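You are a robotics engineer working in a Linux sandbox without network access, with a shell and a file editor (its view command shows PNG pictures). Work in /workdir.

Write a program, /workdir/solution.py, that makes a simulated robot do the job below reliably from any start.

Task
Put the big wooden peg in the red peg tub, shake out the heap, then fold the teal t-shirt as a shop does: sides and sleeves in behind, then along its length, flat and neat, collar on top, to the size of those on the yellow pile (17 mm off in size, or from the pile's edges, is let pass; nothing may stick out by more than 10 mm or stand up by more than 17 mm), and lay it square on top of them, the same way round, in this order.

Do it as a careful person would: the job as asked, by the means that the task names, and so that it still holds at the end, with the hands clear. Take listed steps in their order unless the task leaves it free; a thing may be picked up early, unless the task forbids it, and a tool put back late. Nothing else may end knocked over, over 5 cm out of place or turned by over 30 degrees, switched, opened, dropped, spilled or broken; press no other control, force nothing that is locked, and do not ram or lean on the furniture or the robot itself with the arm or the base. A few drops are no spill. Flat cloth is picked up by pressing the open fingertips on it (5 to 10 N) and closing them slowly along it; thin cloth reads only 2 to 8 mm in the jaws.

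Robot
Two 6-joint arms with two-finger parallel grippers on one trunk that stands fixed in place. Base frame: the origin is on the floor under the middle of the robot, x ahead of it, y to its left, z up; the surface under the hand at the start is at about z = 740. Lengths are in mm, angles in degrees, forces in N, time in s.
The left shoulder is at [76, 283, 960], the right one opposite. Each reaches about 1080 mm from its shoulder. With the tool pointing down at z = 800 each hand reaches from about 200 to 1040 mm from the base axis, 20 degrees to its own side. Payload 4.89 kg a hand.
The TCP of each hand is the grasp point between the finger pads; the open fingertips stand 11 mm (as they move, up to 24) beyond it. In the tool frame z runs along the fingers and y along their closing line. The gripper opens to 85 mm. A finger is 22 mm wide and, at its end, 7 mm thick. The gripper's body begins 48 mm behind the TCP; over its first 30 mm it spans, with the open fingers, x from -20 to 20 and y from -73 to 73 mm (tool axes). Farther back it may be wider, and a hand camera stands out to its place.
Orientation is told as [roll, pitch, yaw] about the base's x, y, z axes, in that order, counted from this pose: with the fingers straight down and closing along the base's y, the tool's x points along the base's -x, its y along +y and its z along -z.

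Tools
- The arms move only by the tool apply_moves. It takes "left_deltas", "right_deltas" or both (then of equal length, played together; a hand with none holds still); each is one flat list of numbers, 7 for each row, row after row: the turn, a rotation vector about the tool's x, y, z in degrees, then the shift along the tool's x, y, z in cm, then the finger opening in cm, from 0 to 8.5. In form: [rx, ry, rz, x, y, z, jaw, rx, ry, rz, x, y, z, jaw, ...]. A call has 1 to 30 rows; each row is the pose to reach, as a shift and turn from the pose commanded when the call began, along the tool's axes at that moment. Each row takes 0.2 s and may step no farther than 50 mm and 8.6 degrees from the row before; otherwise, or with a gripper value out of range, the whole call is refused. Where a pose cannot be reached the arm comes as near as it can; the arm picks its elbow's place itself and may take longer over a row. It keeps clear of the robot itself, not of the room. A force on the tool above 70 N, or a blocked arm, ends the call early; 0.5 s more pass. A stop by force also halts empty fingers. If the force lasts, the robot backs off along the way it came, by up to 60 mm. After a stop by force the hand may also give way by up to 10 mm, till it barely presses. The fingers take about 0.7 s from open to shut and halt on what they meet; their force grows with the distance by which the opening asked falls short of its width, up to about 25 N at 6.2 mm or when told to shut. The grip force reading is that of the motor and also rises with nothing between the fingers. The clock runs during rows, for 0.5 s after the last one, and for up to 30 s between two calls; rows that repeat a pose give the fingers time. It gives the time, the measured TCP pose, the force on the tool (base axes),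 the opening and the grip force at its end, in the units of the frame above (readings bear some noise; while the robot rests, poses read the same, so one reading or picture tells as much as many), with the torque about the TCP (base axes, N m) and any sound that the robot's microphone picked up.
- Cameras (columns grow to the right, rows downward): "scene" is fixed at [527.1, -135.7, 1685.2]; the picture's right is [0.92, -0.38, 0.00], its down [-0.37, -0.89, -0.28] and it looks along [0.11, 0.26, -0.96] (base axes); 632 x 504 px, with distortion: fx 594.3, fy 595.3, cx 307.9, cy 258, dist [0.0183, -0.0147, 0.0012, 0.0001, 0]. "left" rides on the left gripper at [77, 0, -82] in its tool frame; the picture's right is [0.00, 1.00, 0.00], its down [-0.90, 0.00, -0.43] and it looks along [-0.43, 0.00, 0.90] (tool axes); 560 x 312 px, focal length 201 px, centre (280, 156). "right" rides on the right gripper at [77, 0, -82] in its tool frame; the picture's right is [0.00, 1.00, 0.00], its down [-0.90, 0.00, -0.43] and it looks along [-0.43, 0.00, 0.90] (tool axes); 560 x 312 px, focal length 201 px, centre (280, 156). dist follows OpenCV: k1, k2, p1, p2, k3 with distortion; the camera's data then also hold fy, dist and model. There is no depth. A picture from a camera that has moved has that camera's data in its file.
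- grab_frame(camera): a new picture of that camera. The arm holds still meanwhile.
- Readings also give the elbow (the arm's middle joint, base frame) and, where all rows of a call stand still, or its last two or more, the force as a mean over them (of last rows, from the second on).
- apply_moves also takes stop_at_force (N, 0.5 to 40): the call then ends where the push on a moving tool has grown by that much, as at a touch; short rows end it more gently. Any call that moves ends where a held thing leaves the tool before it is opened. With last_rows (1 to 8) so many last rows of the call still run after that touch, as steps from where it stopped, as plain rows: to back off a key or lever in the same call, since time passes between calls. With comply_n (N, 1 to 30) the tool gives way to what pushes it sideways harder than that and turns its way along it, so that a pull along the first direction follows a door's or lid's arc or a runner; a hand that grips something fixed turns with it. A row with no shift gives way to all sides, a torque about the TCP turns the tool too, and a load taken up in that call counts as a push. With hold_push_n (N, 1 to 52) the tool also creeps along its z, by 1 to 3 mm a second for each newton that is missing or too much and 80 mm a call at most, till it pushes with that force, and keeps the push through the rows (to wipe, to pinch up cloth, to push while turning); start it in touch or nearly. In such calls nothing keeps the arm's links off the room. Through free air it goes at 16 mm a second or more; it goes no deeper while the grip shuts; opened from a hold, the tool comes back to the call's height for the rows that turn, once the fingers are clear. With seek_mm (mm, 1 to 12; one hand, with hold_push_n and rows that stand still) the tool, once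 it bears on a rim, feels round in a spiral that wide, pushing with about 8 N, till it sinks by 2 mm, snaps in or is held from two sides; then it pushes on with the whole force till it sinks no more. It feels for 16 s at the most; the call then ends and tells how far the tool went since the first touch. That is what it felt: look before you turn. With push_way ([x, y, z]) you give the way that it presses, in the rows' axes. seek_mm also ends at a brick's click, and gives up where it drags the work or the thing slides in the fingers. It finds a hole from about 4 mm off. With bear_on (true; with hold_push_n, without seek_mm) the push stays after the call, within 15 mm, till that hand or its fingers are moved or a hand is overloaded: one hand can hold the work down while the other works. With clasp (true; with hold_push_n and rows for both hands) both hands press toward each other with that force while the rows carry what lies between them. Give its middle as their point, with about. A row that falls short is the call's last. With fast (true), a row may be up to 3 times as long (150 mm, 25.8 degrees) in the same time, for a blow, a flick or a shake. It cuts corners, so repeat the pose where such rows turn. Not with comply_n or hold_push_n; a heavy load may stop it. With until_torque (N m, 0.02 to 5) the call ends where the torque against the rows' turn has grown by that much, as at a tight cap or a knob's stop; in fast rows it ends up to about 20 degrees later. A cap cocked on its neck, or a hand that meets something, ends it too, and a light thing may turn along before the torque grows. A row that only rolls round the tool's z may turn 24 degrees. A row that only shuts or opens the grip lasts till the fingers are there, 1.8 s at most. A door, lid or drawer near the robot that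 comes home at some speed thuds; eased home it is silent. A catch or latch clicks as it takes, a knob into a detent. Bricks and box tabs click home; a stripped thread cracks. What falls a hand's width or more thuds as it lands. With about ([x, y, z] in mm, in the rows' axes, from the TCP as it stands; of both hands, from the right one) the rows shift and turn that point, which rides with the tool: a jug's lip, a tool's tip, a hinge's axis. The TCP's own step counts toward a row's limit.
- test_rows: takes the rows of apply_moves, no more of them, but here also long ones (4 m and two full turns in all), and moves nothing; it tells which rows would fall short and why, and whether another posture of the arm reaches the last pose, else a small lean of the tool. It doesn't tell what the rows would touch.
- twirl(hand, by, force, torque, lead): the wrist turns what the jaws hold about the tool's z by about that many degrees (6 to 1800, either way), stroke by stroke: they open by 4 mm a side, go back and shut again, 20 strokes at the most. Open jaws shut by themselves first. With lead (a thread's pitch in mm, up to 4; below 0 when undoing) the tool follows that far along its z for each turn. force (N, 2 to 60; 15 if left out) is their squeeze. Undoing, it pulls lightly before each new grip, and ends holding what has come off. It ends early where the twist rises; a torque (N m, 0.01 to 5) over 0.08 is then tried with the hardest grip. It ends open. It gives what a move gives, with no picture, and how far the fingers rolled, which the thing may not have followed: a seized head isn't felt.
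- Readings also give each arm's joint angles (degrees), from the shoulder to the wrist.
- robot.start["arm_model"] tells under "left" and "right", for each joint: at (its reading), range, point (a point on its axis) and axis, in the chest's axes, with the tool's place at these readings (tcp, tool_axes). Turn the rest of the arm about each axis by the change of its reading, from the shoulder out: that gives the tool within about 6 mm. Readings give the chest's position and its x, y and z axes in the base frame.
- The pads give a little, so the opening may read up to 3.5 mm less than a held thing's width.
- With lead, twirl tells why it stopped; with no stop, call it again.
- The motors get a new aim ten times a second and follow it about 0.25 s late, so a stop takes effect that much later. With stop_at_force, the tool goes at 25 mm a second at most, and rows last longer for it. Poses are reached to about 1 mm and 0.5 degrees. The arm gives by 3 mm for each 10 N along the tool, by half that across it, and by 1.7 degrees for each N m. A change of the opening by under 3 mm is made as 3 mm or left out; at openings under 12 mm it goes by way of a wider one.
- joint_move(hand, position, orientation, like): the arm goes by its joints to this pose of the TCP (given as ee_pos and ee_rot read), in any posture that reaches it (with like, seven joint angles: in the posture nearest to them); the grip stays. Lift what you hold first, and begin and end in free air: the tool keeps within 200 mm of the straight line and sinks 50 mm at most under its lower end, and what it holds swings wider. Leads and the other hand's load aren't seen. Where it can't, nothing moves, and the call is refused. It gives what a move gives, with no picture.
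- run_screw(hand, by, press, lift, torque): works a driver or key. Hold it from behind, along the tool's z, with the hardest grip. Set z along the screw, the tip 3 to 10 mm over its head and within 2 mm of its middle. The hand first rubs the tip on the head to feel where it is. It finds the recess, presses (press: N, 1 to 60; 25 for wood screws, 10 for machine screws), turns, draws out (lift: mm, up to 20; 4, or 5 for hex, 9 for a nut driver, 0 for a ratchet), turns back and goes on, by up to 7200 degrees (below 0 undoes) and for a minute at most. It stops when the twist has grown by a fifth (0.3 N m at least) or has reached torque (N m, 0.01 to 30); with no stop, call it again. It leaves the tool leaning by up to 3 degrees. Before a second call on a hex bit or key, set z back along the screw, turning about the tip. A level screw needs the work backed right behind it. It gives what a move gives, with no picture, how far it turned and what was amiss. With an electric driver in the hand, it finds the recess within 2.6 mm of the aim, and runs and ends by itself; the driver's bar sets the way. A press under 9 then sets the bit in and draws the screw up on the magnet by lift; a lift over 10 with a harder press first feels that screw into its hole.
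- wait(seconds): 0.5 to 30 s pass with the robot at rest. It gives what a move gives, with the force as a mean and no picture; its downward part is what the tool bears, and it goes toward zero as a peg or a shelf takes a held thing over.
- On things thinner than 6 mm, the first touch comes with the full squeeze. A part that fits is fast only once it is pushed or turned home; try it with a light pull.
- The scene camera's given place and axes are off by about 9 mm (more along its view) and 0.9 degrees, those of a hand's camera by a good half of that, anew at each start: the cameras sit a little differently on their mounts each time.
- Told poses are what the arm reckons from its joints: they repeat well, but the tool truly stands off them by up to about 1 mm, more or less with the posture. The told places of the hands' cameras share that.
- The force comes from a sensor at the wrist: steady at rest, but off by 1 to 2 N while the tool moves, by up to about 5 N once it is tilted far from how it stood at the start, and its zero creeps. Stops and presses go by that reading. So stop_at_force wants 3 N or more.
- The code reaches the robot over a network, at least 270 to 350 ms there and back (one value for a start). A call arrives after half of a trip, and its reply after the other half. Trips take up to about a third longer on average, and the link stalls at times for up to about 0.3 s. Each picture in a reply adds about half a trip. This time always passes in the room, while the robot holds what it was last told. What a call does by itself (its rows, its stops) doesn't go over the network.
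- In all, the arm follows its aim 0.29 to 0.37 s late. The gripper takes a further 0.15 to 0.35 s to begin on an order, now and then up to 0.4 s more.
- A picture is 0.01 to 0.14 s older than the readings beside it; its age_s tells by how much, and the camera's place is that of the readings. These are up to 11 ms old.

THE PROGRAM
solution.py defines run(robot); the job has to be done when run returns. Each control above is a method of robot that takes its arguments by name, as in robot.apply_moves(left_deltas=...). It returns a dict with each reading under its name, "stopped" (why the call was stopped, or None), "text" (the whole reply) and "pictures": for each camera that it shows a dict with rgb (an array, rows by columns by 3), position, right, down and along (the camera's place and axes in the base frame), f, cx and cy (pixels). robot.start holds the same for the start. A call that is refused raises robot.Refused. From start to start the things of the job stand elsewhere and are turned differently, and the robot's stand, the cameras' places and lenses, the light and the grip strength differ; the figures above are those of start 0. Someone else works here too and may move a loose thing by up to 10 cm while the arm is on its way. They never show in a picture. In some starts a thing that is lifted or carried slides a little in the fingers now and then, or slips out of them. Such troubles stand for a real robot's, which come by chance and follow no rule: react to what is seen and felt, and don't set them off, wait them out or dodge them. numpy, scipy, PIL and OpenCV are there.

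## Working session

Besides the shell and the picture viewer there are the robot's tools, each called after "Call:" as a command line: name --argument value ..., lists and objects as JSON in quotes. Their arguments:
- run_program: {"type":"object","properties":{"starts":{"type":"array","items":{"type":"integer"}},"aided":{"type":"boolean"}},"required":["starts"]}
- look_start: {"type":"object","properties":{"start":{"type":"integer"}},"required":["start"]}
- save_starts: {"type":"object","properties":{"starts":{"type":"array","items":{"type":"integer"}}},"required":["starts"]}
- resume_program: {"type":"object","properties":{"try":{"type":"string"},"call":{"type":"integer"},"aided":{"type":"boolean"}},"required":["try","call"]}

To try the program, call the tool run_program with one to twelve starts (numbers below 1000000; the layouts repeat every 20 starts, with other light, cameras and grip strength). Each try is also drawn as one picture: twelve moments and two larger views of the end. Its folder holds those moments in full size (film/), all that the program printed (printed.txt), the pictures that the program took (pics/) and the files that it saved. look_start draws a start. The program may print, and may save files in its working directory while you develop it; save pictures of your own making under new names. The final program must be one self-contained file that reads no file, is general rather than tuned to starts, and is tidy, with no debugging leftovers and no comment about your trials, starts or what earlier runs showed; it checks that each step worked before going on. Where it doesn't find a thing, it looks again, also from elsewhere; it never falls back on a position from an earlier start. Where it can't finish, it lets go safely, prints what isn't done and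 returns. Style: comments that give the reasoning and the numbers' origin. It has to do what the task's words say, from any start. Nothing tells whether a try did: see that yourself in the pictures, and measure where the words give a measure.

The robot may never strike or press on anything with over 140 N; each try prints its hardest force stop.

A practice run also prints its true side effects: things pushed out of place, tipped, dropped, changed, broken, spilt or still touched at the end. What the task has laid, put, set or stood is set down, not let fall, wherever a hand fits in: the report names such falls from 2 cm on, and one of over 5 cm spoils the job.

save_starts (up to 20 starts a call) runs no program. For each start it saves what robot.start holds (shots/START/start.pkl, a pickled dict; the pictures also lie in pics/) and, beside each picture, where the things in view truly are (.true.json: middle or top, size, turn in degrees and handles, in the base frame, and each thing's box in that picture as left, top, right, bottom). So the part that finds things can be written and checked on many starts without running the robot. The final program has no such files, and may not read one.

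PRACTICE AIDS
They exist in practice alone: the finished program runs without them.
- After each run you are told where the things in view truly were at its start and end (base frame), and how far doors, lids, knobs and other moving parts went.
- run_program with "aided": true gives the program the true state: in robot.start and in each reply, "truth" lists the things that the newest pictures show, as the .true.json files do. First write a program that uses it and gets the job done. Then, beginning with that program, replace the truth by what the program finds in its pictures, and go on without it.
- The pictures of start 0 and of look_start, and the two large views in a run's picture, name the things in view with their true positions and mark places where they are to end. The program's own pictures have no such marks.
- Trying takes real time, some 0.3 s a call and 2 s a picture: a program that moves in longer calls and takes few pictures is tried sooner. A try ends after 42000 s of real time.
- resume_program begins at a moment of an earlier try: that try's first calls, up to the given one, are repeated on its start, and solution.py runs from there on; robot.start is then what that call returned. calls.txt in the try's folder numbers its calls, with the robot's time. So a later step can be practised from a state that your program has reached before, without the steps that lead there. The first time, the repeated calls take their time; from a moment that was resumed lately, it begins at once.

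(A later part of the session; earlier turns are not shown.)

```bash
cd /workdir; sed -n 268,280p dev/job.py; echo ......; sed -n 518,670p dev/job.py; cat dev/devtools.py dev/variant.py
```

```text
    def is_clear(self, hand, pose):
        """Whether the arm can take a pose and rise from it, with only the fingertips near the table."""
        points = hand_points(pose)
        return bool(points[4:, 2].min() > self.table + 10 and all(box.distance(points).min() > 1 for box in self.obstacles)
                    and arm_links(hand, pose) and arm_links(hand, pose.shifted(0, 0, 40)))

    def grip_poses(self, hand, grip, turns):
        """Poses for a grip as (cost, pose, outward), cheapest first.

        Both fingertips must bear on the cloth, so the hand leans only square to its closing line.
        """
        options = []
......
        if self.pinch(plan, clear_of=shirt.centre):
            log("fold in", hand, round(u), round(v), round(2 * half - v))  # DEV
            goal = at(shirt.place(u, side * (2 * half - v)), self.table + (16 if u > 200 else 22))
            self.carry(*arc(self.arms.pose, {hand: self.arms.pose[hand].but(tip=goal, lean=30 * outward)}))
            self.let_go([hand], -WIPE * outward, jaw=26.0, rise=RISE)

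    def look_again(self, shirt):
        """The partly folded shirt's outline, and its frame moved along with the collar."""
        cloth = self.look_at_shirt(shirt.place(215, 0), 380, 18)
        neck = cloth.neck(shirt)
        shirt = shirt if neck is None or np.linalg.norm(neck - shirt.centre) > 15 else replace(shirt, centre=neck)
        profile(cloth, shirt)  # DEV
        return cloth, shirt

    def fold_sides(self, cloth, shirt):
        """Folds the sides and sleeves onto the back; gives the strip's outline and frame."""
        half = self.pile.width / 2 - SIDE_IN
        stage(self, "sides")  # DEV
        for hand in FIRST:
            if TWO:
                self.fold_side(cloth, shirt, SIDE[hand], half)
                cloth, shirt = self.look_again(shirt)
            for start, end in ((45, 185), (LOWER - 10, LOWER + 10)) * 2:
                if cloth.edge(shirt, SIDE[hand], start, end)[1] > half + 35:
                    self.fold_in(cloth, shirt, hand, start, end, half)
                    cloth, shirt = self.look_again(shirt)
        relief(self, shirt, "strip", (40, 120, 200, 280, 360))  # DEV
        if max(cloth.edge(shirt, side, 0, 500)[1] for side in (1, -1)) > self.pile.width / 2 + SLACK:
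            raise Mishap("the sides do not stay folded")
        return cloth, cloth.centred(shirt, 50, 400)

    def fold_across(self, cloth, strip):
        """Folds the hem onto the shoulders; gives the packet's outline and frame."""
        stage(self, "across")  # DEV
        length = self.pile.length - CROSS_IN
        hem = cloth.end(strip, 0)
        left, right = cloth.sides(strip, [hem - 35])[:, 0]
        grips, goals = {}, {}
        for hand in HANDS:
            v = (left - right) / 2 + SIDE[hand] * np.clip((left + right) / 2 - 22, 52, 62)
            u = cloth.end(strip, v) - 24
            grips[hand] = Grip(strip.place(u, v), strip.axis, 36, -SIDE[hand] * 90)
            # The fold's round takes up 20 mm of cloth.
            goals[hand] = strip.place(2 * length - u + 20, v - (left - right) / 2)
        if not self.pinch(self.plan_pinch(grips)):
            raise Mishap("the hem cannot be pinched")
        self.carry(*arc(self.arms.pose, {hand: self.arms.pose[hand].but(
            tip=at(goals[hand], self.table + 26), lean=40 * strip.axis - SIDE[hand] * 16 * left_of(strip.axis)) for hand in HANDS}))
        self.let_go(HANDS, -32 * strip.axis)
        cloth = self.look_at_shirt(strip.place(115, 0), 380, 24)
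        profile(cloth, strip)  # DEV
        packet = replace(cloth.centred(strip, 50, length - 20), length=cloth.end(strip, 0))
        relief(self, strip, "packet", (20, 100, 180))  # DEV
        return cloth, packet, 30 + 0.4 * (2 * packet.length - hem - 10)

    def lay_on_pile(self, cloth, packet, hem):
        """Lifts the packet by shoulders and hem and lays it on the pile from the near edge on, which turns it face up."""
        stage(self, "pile")  # DEV
        bite = max(hem, 12) + BITE
        left, right = cloth.sides(packet, [bite])[:, 0]
        grips = {}
        for hand in HANDS:
            v = (left - right) / 2 + SIDE[hand] * max((left + right) / 2 - 22, 54)
            jaw = bite + cloth.end(replace(packet, axis=-packet.axis), -v) + 12
            # The outer finger must stay on the table.
            jaw = min(jaw, 80, self.edge.local(packet.place(bite, v))[0] - 16)
            grips[hand] = Grip(packet.place(bite, v), -packet.axis, jaw, -SIDE[hand] * 90, step=DIP)
        log("bite", round(bite), "hem", round(hem), round(left), round(right), round(jaw))  # DEV
        if not self.pinch(self.plan_pinch(grips), above=90):
            raise Mishap("the shoulders cannot be pinched")
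        span = Span.of(self.arms.pose)
        aside = packet.local(span.middle)[1]
        span = replace(span, half=span.half + 2)
        pile, hang = self.pile, packet.length - bite + 3
        facing = span.facing + wrap(bearing(pile.axis) - bearing(packet.axis))
        over = lambda u, height, lean=0.0: span.poses(pile.place(u, aside), pile.top + height, facing, lean)
        near = -packet.length / 2 - 12
        self.carry(span.poses(span.middle + 40 * packet.axis, self.table + 90),
                   span.poses(span.middle + 120 * packet.axis, self.table + hang - 10),
                   span.poses(span.middle + 130 * packet.axis, pile.top + hang + 30),
                   over(near, hang + 30), step=28)
        peek(self, "hang")  # DEV
        end = packet.length / 2 - bite
        self.carry(over(near, hang), over(near + hang - 40, 55, -24), over(end, 23, -30), step=20)
        peek(self, "laid")  # DEV
        if RELEASE == 0:
            self.let_go(HANDS, 35 * pile.axis, jaw=40.0, rise=6.0)
        else:
            self.arms.move({hand: pose.but(jaw=50.0) for hand, pose in self.arms.pose.items()})
            peek(self, "open")  # DEV
            wide = lambda u, height, lean: keep_apart({hand: pose.but(jaw=50.0) for hand, pose in over(u, height, lean).items()})
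            if RELEASE == 1:
                self.arms.move(wide(end + 10, 22, 0), wide(end + 70, 20, 0), wide(end + 80, 110, 0), step=20)
            else:
                self.arms.move(wide(end + 30, 65, -30), wide(end + 30, 120, -10), step=20)

    def look_at_packet(self):
        """The packet on the pile, each corner seen from nearly straight above."""
        pile = self.pile
        yaw = wrist_yaw(bearing(pile.axis) + 90, 90)
        pictures = [self.look_down("right", pile.place(u, v), pile.top - self.table + 320, yaw)[0]
                    for u, v in ((-90, -60), (90, -60), (90, 60), (-90, 60))]
        return Cloth(pictures, Grid(pile.centre, (200, 180), pile.top + 14, 1.0, pile.axis))

    def check_on_pile(self):
        stage(self, "check")  # DEV
        cloth = self.look_at_packet()
        final(self, cloth)  # DEV

    def fold_and_stack(self):
        self.choose_bench()
        spot = self.heap.centre
        for _ in range(FOLDINGS):
            try:
                cloth, shirt = self.shake_out(spot)
                cloth, shirt = self.fold_sides(cloth, shirt)
                packet = self.fold_across(cloth, shirt)
                self.measure_pile()
                self.lay_on_pile(*packet)
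                self.check_on_pile()
                return
            except Mishap as mishap:
                log("MISHAP", mishap)  # DEV
                trouble = mishap
                self.put_down()
                spot = self.bench.place(200, 0)
        raise Failed(str(trouble))

    def withdraw(self):
        self.put_down()
        self.arms.travel({hand: Pose(vec(480, SIDE[hand] * 330, self.table + 320), self.arms.pose[hand].yaw) for hand in HANDS})


def run(robot):
    job = Job(robot)
    begin(job)  # DEV
    undone = ["put the peg in the tub", "fold the shirt and lay it on the pile"]
    try:
        job.survey()
        for step in (job.peg_to_tub, job.fold_and_stack):
            step()
            undone.pop(0)
    except (Failed, robot.Refused) as trouble:
        print(f"Not done: {'; '.join(undone)} ({trouble}).")
    job.withdraw()


import time, json
T0=time.time(); DEV={'stage':'survey','n':0,'truth':{}}
ROUNDS,FOLDINGS,LOWER,SIDE_IN,SLACK,CROSS_IN,BITE,DIP=4,1,385,9,60,9,24,11
TWO,FIRST,WIPE,RISE,RELEASE=True,('right','left'),14,18.0,0
def log(*a):
    with np.printoptions(precision=1,suppress=True,linewidth=200):
        with open('log.txt','a') as f: print(*a,file=f)
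def say(job,tag):
    a=job.arms; r=a.reply
    log('   ',tag,'t',r['t'],'w%.0f'%(time.time()-T0),*[f"| {h[0]} {np.round(a.pose[h].tip).astype(int).tolist()} y{a.pose[h].yaw:.0f} l{np.round(a.pose[h].lean).astype(int).tolist()} F{r[h+'_wrist_force']} gap {r[h+'_finger_gap']}" for h in HANDS],'clr %.0f'%arm_clearance(a.pose))
def stage(job,name):
    DEV['stage']=name; log('==',name,job.arms.reply['t'])
def keep(job,hand,data):
    DEV['n']+=1; name='%02d_%s_%s'%(DEV['n'],DEV['stage'],hand)
    cv2.imwrite(name+'.png',data['rgb'][:,:,::-1])
    d={k:(v.tolist() if hasattr(v,'tolist') else v) for k,v in data.items() if k!='rgb'}
    d.update(mount=job.mount.get(hand,np.zeros(6)).tolist(),jaw=job.arms.gap(hand) if hand in HANDS else 0,tee=DEV['truth'].get('teal t-shirt'))
    json.dump(d,open(name+'.json','w'))
def tee():
    t=DEV['truth'].get('teal t-shirt')
    return t and {k:t[k] for k in ('own_corners','neck','top_z','lies_open','corners')}
def show(job,cloth):
    cv2.imwrite('map%02d_%s.png'%(DEV['n'],DEV['stage']),np.clip(cloth.rgb[::-1,::-1,::-1]*1.15,0,255).astype(np.uint8))
    log('look',DEV['n'],'area',cloth.area,cloth.area and cloth.whole,tee())
def profile(cloth,shirt):
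    L=cloth.end(shirt,0)
    log('profile',shirt.centre,round(bearing(shirt.axis),1),'ends',[round(cloth.end(shirt,v)) for v in (60,0,-60)],*[[round(cloth.edge(shirt,s,u-15,u+15)[1]) for u in range(45,int(L),30)] for s in (1,-1)])
def peek(job,tag):
    DEV['stage']=tag
    for h in HANDS: job.picture(h)
def relief(job,frame,tag,us):
    old=DEV['stage']; DEV['stage']=tag; hand='left' if frame.centre[1]>0 else 'right'
    for u in us: job.look_down(hand,frame.place(u,0),290,-SIDE[hand]*90)
    DEV['stage']=old
def verdict(job,cloth,tag):
    show(job,cloth); p=job.pile
    if not cloth.area: return
    q=p.local(cloth.points); back=replace(p,axis=-p.axis)
    res=dict(far=[round(cloth.end(p,v)) for v in (52,0,-52)],near=[round(cloth.end(back,v)) for v in (-60,0,60)],left=[round(cloth.edge(p,1,u-15,u+15)[1]) for u in range(-90,91,30)],right=[round(cloth.edge(p,-1,u-15,u+15)[1]) for u in range(-90,91,30)],top=(tee() or {}).get('top_z'))
    log(tag,res); print(*[str(v).replace(' ','') for v in res.values()])
    return res
def final(job,cloth):
    verdict(job,cloth,'FINAL'); extra(job,cloth)
def extra(job,cloth): pass
PILES=[[703,-410],[683,-363],[555,-330],[557,-484],[785,-275],[725,-249],[536,-334],[673,-409],[634,-281],[676,-263],[638,-216],[581,-279],[575,-373],[610,-442],[630,-255],[722,-347],[637,-271],[673,-226],[690,-202],[755,-327]]
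def layout(job): return int(np.argmin(np.linalg.norm(np.array(PILES)-job.pile.centre,axis=1)))
def begin(job):
    r=job.robot; grab=r.grab_frame
    class Spy:
        start,Refused=r.start,r.Refused
        def grab_frame(s,**k):
            out=grab(**k); DEV['truth']={t['name']:t for t in out.get('truth') or []}; return out
    job.robot=Spy()
    survey=job.survey; job.survey=lambda:(survey(),variant(job))
def variant(job): pass
def variant(job):
    global TWO,FIRST,WIPE,RISE,RELEASE
    n=layout(job); RELEASE=n%3; FIRST=(('right','left'),('left','right'))[n%2]; WIPE,RISE=((14,18.0),(30,3.0))[n//2%2]
    TWO=n not in (2,15)
    log('layout',n,'RELEASE',RELEASE,FIRST,WIPE,TWO)
```

```bash
cd /workdir; cat dev/core.py dev/cloth.py
```

```text
import math
from dataclasses import dataclass, field, replace
from functools import cached_property
from itertools import combinations, product

import cv2
import numpy as np
from scipy import ndimage, optimize
from scipy.spatial.transform import Rotation

HANDS = ("left", "right")
SIDE = {"left": 1.0, "right": -1.0}          # sign of y on each hand's own side
OTHER = {"left": "right", "right": "left"}


class Failed(Exception):
    """A step that cannot be finished."""


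class Mishap(Failed):
    """The shirt did not do as meant; it can be spread out and folded anew."""


# ---------------------------------------------------------------- geometry

def vec(*values):
    return np.array(values, float)


def unit(v):
    return np.asarray(v, float) / max(np.linalg.norm(v), 1e-9)


def heading(degrees):
    return vec(math.cos(math.radians(degrees)), math.sin(math.radians(degrees)))


def bearing(v):
    return math.degrees(math.atan2(v[1], v[0]))


def cross(a, b):
    return vec(a[1] * b[2] - a[2] * b[1], a[2] * b[0] - a[0] * b[2], a[0] * b[1] - a[1] * b[0])


def left_of(v):
    return vec(-v[1], v[0])


def wrap(angle, period=360.0):
    return (angle + period / 2) % period - period / 2


def at(xy, z):
    return vec(xy[0], xy[1], z)


# ---------------------------------------------------------------- the arms

FINGERS_DOWN = np.diag([-1.0, 1.0, -1.0])    # tool axes at roll = pitch = yaw = 0
TIP = 24.0                                   # shut fingertips beyond the TCP


@dataclass(frozen=True)
class Pose:
    """A hand's pose, told by the place of its shut fingertips.

    yaw is not wrapped, so that the wrist turns the way that is meant. lean is
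    the level direction in which the fingers point, its length in degrees.
    """
    tip: np.ndarray
    yaw: float = 0.0
    lean: np.ndarray = field(default_factory=lambda: np.zeros(2))
    jaw: float = 85.0

    @cached_property
    def axes(self):
        tilt = cv2.Rodrigues(np.radians([self.lean[1], -self.lean[0], 0.0]))[0]
        return tilt @ cv2.Rodrigues(np.radians([0.0, 0.0, self.yaw]))[0] @ FINGERS_DOWN

    @property
    def tcp(self):
        return self.tip - TIP * self.axes[:, 2]

    def but(self, **changes):
        return replace(self, **changes)

    def shifted(self, *shift):
        return self.but(tip=self.tip + vec(*shift))

    def toward(self, goal, t):
        return Pose(self.tip + t * (goal.tip - self.tip), self.yaw + t * (goal.yaw - self.yaw),
                    self.lean + t * (goal.lean - self.lean), goal.jaw)


# Link lengths, read off robot.start["arm_model"].
SHOULDER = vec(60.0, 420.0, 960.0)           # the left arm's; the right one mirrors it
UPPER_ARM, FOREARM, WRIST_OFFSET, WRIST_LINK, WRIST_TO_TCP = 425.0, 392.0, 134.0, 100.0, 242.0
STRETCH = UPPER_ARM + FOREARM - 8.0          # a fully stretched elbow is slow and inexact
FOLDED = 230.0                               # nearer than this, the wrist is over the trunk
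ARM_GAP = 58.0                               # the robot stops arms that are 45 mm apart by this model


def arm_links(hand, pose):
    """The arm as capsules (end, end, radius), or None if it cannot take the pose."""
    mirror = vec(1.0, SIDE[hand], 1.0)
    axes = pose.axes * mirror[:, None]
    tcp, along = pose.tcp * mirror, axes[:, 2]
    wrist3 = tcp - WRIST_TO_TCP * along
    out = (wrist3 - SHOULDER)[:2]
    if np.linalg.norm(out) < 2 * WRIST_OFFSET:
        return None
    forward = at(heading(bearing(out) + math.degrees(math.asin(WRIST_OFFSET / np.linalg.norm(out)))), 0)
    across = at(left_of(forward), 0)
    link = unit(cross(along, across))
    wrist2 = wrist3 - WRIST_LINK * link
    wrist1 = wrist2 + WRIST_OFFSET * across
    span = np.linalg.norm(wrist1 - SHOULDER)
    last_joint = math.degrees(math.atan2(-axes[:, 0] @ cross(link, along), -axes[:, 0] @ link))
    last_joint = SIDE[hand] * pose.yaw + wrap(last_joint - SIDE[hand] * pose.yaw)
    if not FOLDED < span <= STRETCH or abs(last_joint) > 168:
        return None
    line = (wrist1 - SHOULDER) / span
    foot = (span ** 2 + UPPER_ARM ** 2 - FOREARM ** 2) / (2 * span)
    elbow = SHOULDER + foot * line + math.sqrt(UPPER_ARM ** 2 - foot ** 2) * cross(line, across)
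    camera = tcp + axes @ vec(77, 0, -82)
    capsules = [(SHOULDER - WRIST_OFFSET * across, elbow - WRIST_OFFSET * across, 58),
                (elbow, wrist1, 45), (wrist1 + 15 * across, wrist2, 45),
                (wrist2 - 15 * link, wrist3, 45), (wrist3 - 15 * along, tcp - 100 * along, 45),
                (tcp - 60 * along - 45 * axes[:, 1], tcp - 60 * along + 45 * axes[:, 1], 24),
                (tcp - 95 * along, camera, 24)]
    capsules += [(tcp - 40 * along + finger, tcp + 10 * along + finger, 14)
                 for finger in (axes[:, 1] * (pose.jaw / 2 + 6) * side for side in (1, -1))]
    return [(a * mirror, b * mirror, radius) for a, b, radius in capsules]


def arm_clearance(poses):
    """The gap between the two arms; far below zero if one cannot take its pose."""
    balls = []
    for hand in HANDS:
        links = arm_links(hand, poses[hand])
        if links is None:
            return -1000.0
        balls.append(np.array([[*(a + t * (b - a)), radius] for a, b, radius in links
                               for t in np.linspace(0, 1, 2 + int(np.linalg.norm(b - a) / 30))]))
    left, right = balls
    gaps = np.linalg.norm(left[:, None, :3] - right[None, :, :3], axis=2) - left[:, 3:] - right[:, 3]
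    return float(gaps.min())


def within_reach(hand, pose, way=None):
    """The pose, leaning as little more as is needed to reach it: radially, or only along way."""
    outward = pose.tip[:2] - SHOULDER[:2] * vec(1, SIDE[hand])
    sign = 1 if np.linalg.norm(outward) > 600 else -1       # away from the shoulder if far, else toward it
    way = sign * (unit(outward) if way is None else unit(way) * math.copysign(1, np.dot(way, outward)))
    for extra in range(0, 72):
        leaning = pose.but(lean=pose.lean + extra * way)
        if arm_links(hand, leaning):
            return leaning
    raise Mishap(f"the {hand} hand cannot reach {np.round(pose.tip)}")


def keep_apart(poses):
    """Both hands' poses, leaning away from each other as little as keeps the arms apart."""
    best = (-np.inf, None)
    for leans in sorted(product(range(0, 36, 7), repeat=2), key=np.linalg.norm):
        leaning = {hand: within_reach(hand, poses[hand].but(lean=poses[hand].lean + vec(0, -SIDE[hand] * lean)))
                   for hand, lean in zip(HANDS, leans)}
        best = max(best, (arm_clearance(leaning), leaning), key=lambda entry: entry[0])
        if best[0] > ARM_GAP:
            break
    return best[1]


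def wrist_yaw(yaw, near, turn=0.0):
    """Of the yaws that give the same closing line, the one nearest to near that the wrist can take and turn on from."""
    yaws = wrap(yaw, 180) + vec(-180, 0, 180)
    return float(min(yaws, key=lambda y: abs(y - near) + 20 * max(0, abs(y) - 135, abs(y + turn) - 135)))


def hand_points(pose):
    """Corners of the fingers, the gripper's body and the camera, the fingertips' four first."""
    finger = pose.jaw / 2
    sections = ((4, 11, finger + 7), (20, 11, finger + 10), (38, 13, finger + 16), (55, 15, finger + 30), (72, 20, 70))
    corners = [(x * a, y * b, -back) for back, x, y in sections for a in (1, -1) for b in (1, -1)]
    corners += [(97, y, -back) for y in (-22, 22) for back in (90, 120)]
    return pose.tip + np.array(corners) @ pose.axes.T


class Arms:
    """Moves the hands through poses in the base frame."""

    def __init__(self, robot):
        self.robot, self.reply, self.pose = robot, robot.start, {}
        for hand in HANDS:
            self.pose[hand] = self.measured(hand, Pose(np.zeros(3)))

    def measured(self, hand, like):
        turn = Rotation.from_euler("xyz", self.reply[hand + "_ee_rot"], degrees=True)
        along = turn.apply([0.0, 0.0, -1.0])
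        lean = unit(along[:2]) * math.degrees(math.acos(np.clip(-along[2], -1, 1)))
        spin = Rotation.from_rotvec([-lean[1], lean[0], 0.0], degrees=True) * turn
        yaw = like.yaw + wrap(spin.as_rotvec(degrees=True)[2] - like.yaw)
        return Pose(vec(*self.reply[hand + "_ee_pos"]) + TIP * along, yaw, lean, like.jaw)

    def force(self, hand):
        return vec(*self.reply[hand + "_wrist_force"])

    def gap(self, hand):
        return self.reply[hand + "_finger_gap"]

    def play(self, rows, **options):
        """Plays one pose a row for each hand; tells whether the rows ran to their end."""
        count = max(len(path) for path in rows.values())
        for first in range(0, count, 30):
            deltas, last = {}, {}
            for hand, path in rows.items():
                axes, origin, numbers = self.pose[hand].axes, self.pose[hand].tcp, []
                for k in range(first, min(count, first + 30)):
                    last[hand] = pose = path[min(k, len(path) - 1)]
                    numbers += [*Rotation.from_matrix(axes.T @ pose.axes).as_rotvec(degrees=True),
                                *(axes.T @ (pose.tcp - origin) / 10), pose.jaw / 10]
                deltas[hand + "_deltas"] = [float(x) for x in numbers]
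            self.reply = self.robot.apply_moves(**deltas, **options)
            arrived = not self.reply["stopped"]
            for hand, goal in last.items():
                arrived &= self.note_pose(hand, goal, free=not options.keys() & {"hold_push_n", "stop_at_force"})
            if not arrived:
                log("  not arrived:", self.reply["stopped"], [l for l in self.reply["text"].split("\n") if ":" not in l[:45]], {h: (np.round(g.tip), np.round(self.pose[h].tip)) for h, g in last.items()})  # DEV
                return False
        return True

    def note_pose(self, hand, goal, free):
        """Keeps track of the commanded pose, from which the next rows count."""
        now = self.measured(hand, goal)
        twist = angle_between(now, goal)
        load = np.linalg.norm(self.force(hand))
        if twist < 1.0 + 0.3 * load:
            now = goal.but(tip=now.tip)
        if load > 3:            # the arm gives by 0.3 mm a newton along the tool, by half that across
            along = now.axes[:, 2]
            now = now.but(tip=now.tip - 0.15 * (self.force(hand) + (self.force(hand) @ along) * along))
        self.pose[hand] = now
        return not free or (np.linalg.norm(now.tip - goal.tip) < 12 and twist < 6)

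    def rows(self, legs, step=45.0, turn=8.0):
        """Rows through legs (each: hand -> pose) on straight lines, both hands in time."""
        now = {hand: self.pose[hand] for leg in legs for hand in leg}
        rows = {hand: [pose] for hand, pose in now.items()}
        for leg in legs:
            goal = {**now, **{hand: within_reach(hand, pose) for hand, pose in leg.items()}}
            for point in between(now, goal, step, turn):
                point = {hand: within_reach(hand, pose) for hand, pose in point.items()}
                for row in between({hand: path[-1] for hand, path in rows.items()}, point, step + 3, turn + 0.4):
                    for hand in rows:
                        rows[hand].append(row[hand])
            now = goal
        return {hand: path[1:] for hand, path in rows.items()}

    def move(self, *legs, step=45.0, turn=8.0, **options):
        return self.play(self.rows(legs, step, turn), **options)

    def travel(self, goal, *then):
        """Goes through free air to goal, by a way that keeps the arms apart, and on through further legs."""
        now = dict(self.pose)
        goal = {**now, **{hand: within_reach(hand, pose) for hand, pose in goal.items()}}
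        wide = lambda poses: {hand: pose.shifted(-40, SIDE[hand] * 130, 0) for hand, pose in poses.items()}
        enough = min(ARM_GAP, arm_clearance(now), arm_clearance(goal)) - 4
        best = (-np.inf, None)
        over = lambda hand: [{hand: now[hand].shifted(0, SIDE[hand] * 200, 100)}, {OTHER[hand]: goal[OTHER[hand]]},
                             {hand: goal[hand].shifted(0, 0, 100)}, goal]
        for route in ([goal], *([{hand: goal[hand]}, goal] for hand in HANDS), [wide(now), wide(goal), goal], *map(over, HANDS)):
            rows = self.rows(route)
            gap = min(arm_clearance(dict(zip(rows, row))) for row in zip(*rows.values()))
            best = max(best, (gap, route), key=lambda entry: entry[0])
            if gap >= enough:
                break
        return self.move(*best[1], *then)


def between(start, goal, step, turn):
    """Evenly spaced rows from start to goal, none longer than step (mm) and turn (degrees)."""
    count = 1
    for hand, a in start.items():
        b = goal[hand]
        swing = math.hypot(b.yaw - a.yaw, np.linalg.norm(b.lean - a.lean))
        way = np.linalg.norm(b.tip - a.tip) + TIP * math.radians(np.linalg.norm(b.lean - a.lean))
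        count = max(count, math.ceil(way / step), math.ceil(swing / turn))
    while True:
        rows = [{hand: a.toward(goal[hand], k / count) for hand, a in start.items()} for k in range(count + 1)]
        if all(angle_between(a[hand], b[hand]) <= turn for a, b in zip(rows, rows[1:]) for hand in start):
            return rows[1:]
        count += 1


def angle_between(a, b):
    return math.degrees(math.acos(np.clip((np.trace(a.axes.T @ b.axes) - 1) / 2, -1, 1)))


# ---------------------------------------------------------------- reading the shirt

BODY_WIDTH, SHIRT_LENGTH, SLEEVE_SPAN = 306.0, 435.0, 470.0     # of the shirt lying flat


class Cloth:
    """The teal shirt's outline as seen from above."""

    def __init__(self, pictures, grid):
        self.grid = grid
        self.rgb, seen = top_view(pictures, grid)
        teal = is_teal(self.rgb) & seen
        self.area = teal.sum() * grid.step ** 2
        if self.area < 5000:
            self.area = 0
            return
        # The white sun on its front is 2 to 3 times as bright as the cloth, and has at most 1.25 times
        # as much red as blue; the pale board has 1.4 times.
        light = self.rgb.sum(axis=2)
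        sun = (~teal & (light > 1.7 * np.median(light[teal])) & (self.rgb[..., 0] < 1.32 * self.rgb[..., 2])
               & (ndimage.distance_transform_edt(~teal) < 26 / grid.step))
        self.mask = largest_patch(teal | ndimage.binary_dilation(sun, iterations=2))
        self.face_up = largest_patch(sun & self.mask).sum() * grid.step ** 2 > 200      # the whole disc has 2100 mm2
        self.print_area = largest_patch(sun & self.mask).sum() * grid.step ** 2  # DEV
        self.whole = not (ndimage.binary_dilation(self.mask) & ~ndimage.binary_erosion(seen)).any()
        rim = cv2.findContours(self.mask.astype(np.uint8), cv2.RETR_EXTERNAL, cv2.CHAIN_APPROX_NONE)[0][0]
        rim = ndimage.gaussian_filter1d(grid.place(rim[:, 0, ::-1]), 1.0, axis=0, mode="wrap")
        way = np.r_[0, np.cumsum(np.linalg.norm(np.diff(rim, axis=0), axis=1))]
        self.points = np.stack([np.interp(np.arange(0, way[-1], 2.0), way, xy) for xy in rim.T], axis=1)
        self.middle = (self.points.min(axis=0) + self.points.max(axis=0)) / 2

    def covers(self, places):
        cells = np.moveaxis(self.grid.cell(places), -1, 0)
        return ndimage.map_coordinates(self.mask, cells, order=0)

    def share(self, frame, us, vs):
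        """Which part of a rectangle in a frame is covered."""
        u, v = np.meshgrid(np.arange(*us, 5.0), np.arange(*vs, 5.0))
        return self.covers(frame.place(u[..., None], v[..., None])).mean()

    def corners(self):
        """Outward corners as (place, direction, sharpness); a right angle has a sharpness of 15."""
        bulge = self.points - (np.roll(self.points, 11, axis=0) + np.roll(self.points, -11, axis=0)) / 2
        sharpness = np.linalg.norm(bulge, axis=1) * self.covers(self.points - bulge)
        peaks = (sharpness > 6) & (sharpness == ndimage.maximum_filter1d(sharpness, 21, mode="wrap"))
        return [(self.points[k], unit(bulge[k]), sharpness[k]) for k in np.flatnonzero(peaks)]

    def corner_pairs(self, hem=None):
        """Pairs of corners, first those most likely to be the sleeves: sharp, far apart and in line with the hem."""
        def merit(pair):
            (a, _, sharp_a), (b, _, sharp_b) = pair
            return np.linalg.norm(a - b) + 4 * (sharp_a + sharp_b) - (abs((a - b) @ hem.axis) if hem else 0)

        return sorted(combinations(self.corners(), 2), key=merit, reverse=True)

    def hem(self, expected):
        """The hem, if it lies open, as a frame that points to the collar.

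        It is the straight edge between two corners behind which the cloth is one body wide.
        A side can look much the same, so the expected direction of the collar decides close calls.
        """
        best = (0.75, None)
        for (a, _, _), (b, _, _) in self.corner_pairs():
            width, axis = np.linalg.norm(a - b), left_of(unit(a - b))
            hem = Box((a + b) / 2, axis if axis @ (self.middle - a) > 0 else -axis, width=width)
            if 250 < width < 325 and hem.local(self.points)[:, 0].min() > -28:
                beside = max(self.share(hem, (20, 110), vs) for vs in ((-205, -175), (175, 205)))
                score = (min(self.share(hem, us, (-130, 131)) for us in ((18, 45), (45, 150)))
                         - beside - abs(width - 292) / 300 + 0.15 * (hem.axis @ expected))
                best = max(best, (score, hem), key=lambda entry: entry[0])
        return best[1]

    def neck(self, frame):
        """The middle between the collar's tips, given a frame whose u runs from the collar to the hem.

        The tips are the ends of the convex hull's edge that bridges the neck.
        """
        local = frame.local(self.points)
        hull = cv2.approxPolyDP(cv2.convexHull(local.astype(np.float32)), 1.5, True)[:, 0]
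        middle = (local[:, 0].min() + local[:, 0].max()) / 2
        for a, b in zip(hull, np.roll(hull, 1, axis=0)):
            if a[0] < middle and a[1] * b[1] <= 0 and 75 < np.linalg.norm(a - b) < 135:
                return frame.place(*(a + b) / 2)
        return None

    def edge(self, frame, side, start, end):
        """The outermost point (u, distance from the middle line) on one side, between two values of u."""
        local = frame.local(self.points) * (1, side)
        local = local[(local[:, 0] >= start) & (local[:, 0] <= end)]
        return local[np.argmax(local[:, 1])] if len(local) else vec(start, 0)

    def end(self, frame, v):
        """The largest u of the cloth, in a strip as wide as a finger."""
        local = frame.local(self.points)
        return local[np.abs(local[:, 1] - v) < 11, 0].max(initial=-40)

    def sides(self, frame, us):
        """How far the cloth reaches to the left and to the right of the middle line, at each value of u."""
        return np.array([[self.edge(frame, side, u - 8, u + 8)[1] for u in us] for side in (1, -1)])

    def centred(self, frame, start, end):
        """The frame, shifted and turned onto the cloth's middle line between two values of u."""
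        us = np.linspace(start, end, 12)
        left, right = self.sides(frame, us)
        slope, offset = np.polyfit(us, (left - right) / 2, 1)
        return Box(frame.place(0, offset), heading(bearing(frame.axis) + math.degrees(slope)), width=np.mean(left + right))

    def flat_shirt(self, hem):
        """The shirt's frame, from the neck to the hem, if it lies spread out and face down."""
        neck = self.neck(Box(hem.centre, -hem.axis))
        if neck is None or self.face_up:
            return None
        shirt = Box(neck, unit(hem.centre - neck), np.linalg.norm(hem.centre - neck))
        body = np.array([[self.edge(shirt, side, u, u + 10)[1] for side in (1, -1)] for u in range(210, 391, 30)])
        shoulders = [self.edge(shirt, side, 40, 90)[1] for side in (1, -1)]
        log("flat?", round(shirt.length), body.round().T.tolist(), np.round(shoulders), round(bearing(shirt.axis), 1), round(bearing(-hem.axis), 1))  # DEV
        spread = (abs(shirt.length - SHIRT_LENGTH) < 30 and body.sum(axis=1).mean() > BODY_WIDTH - 14
                  and body.min() > BODY_WIDTH / 2 - 20 and min(shoulders) > BODY_WIDTH / 2 - 5)
        return shirt if spread else None
```

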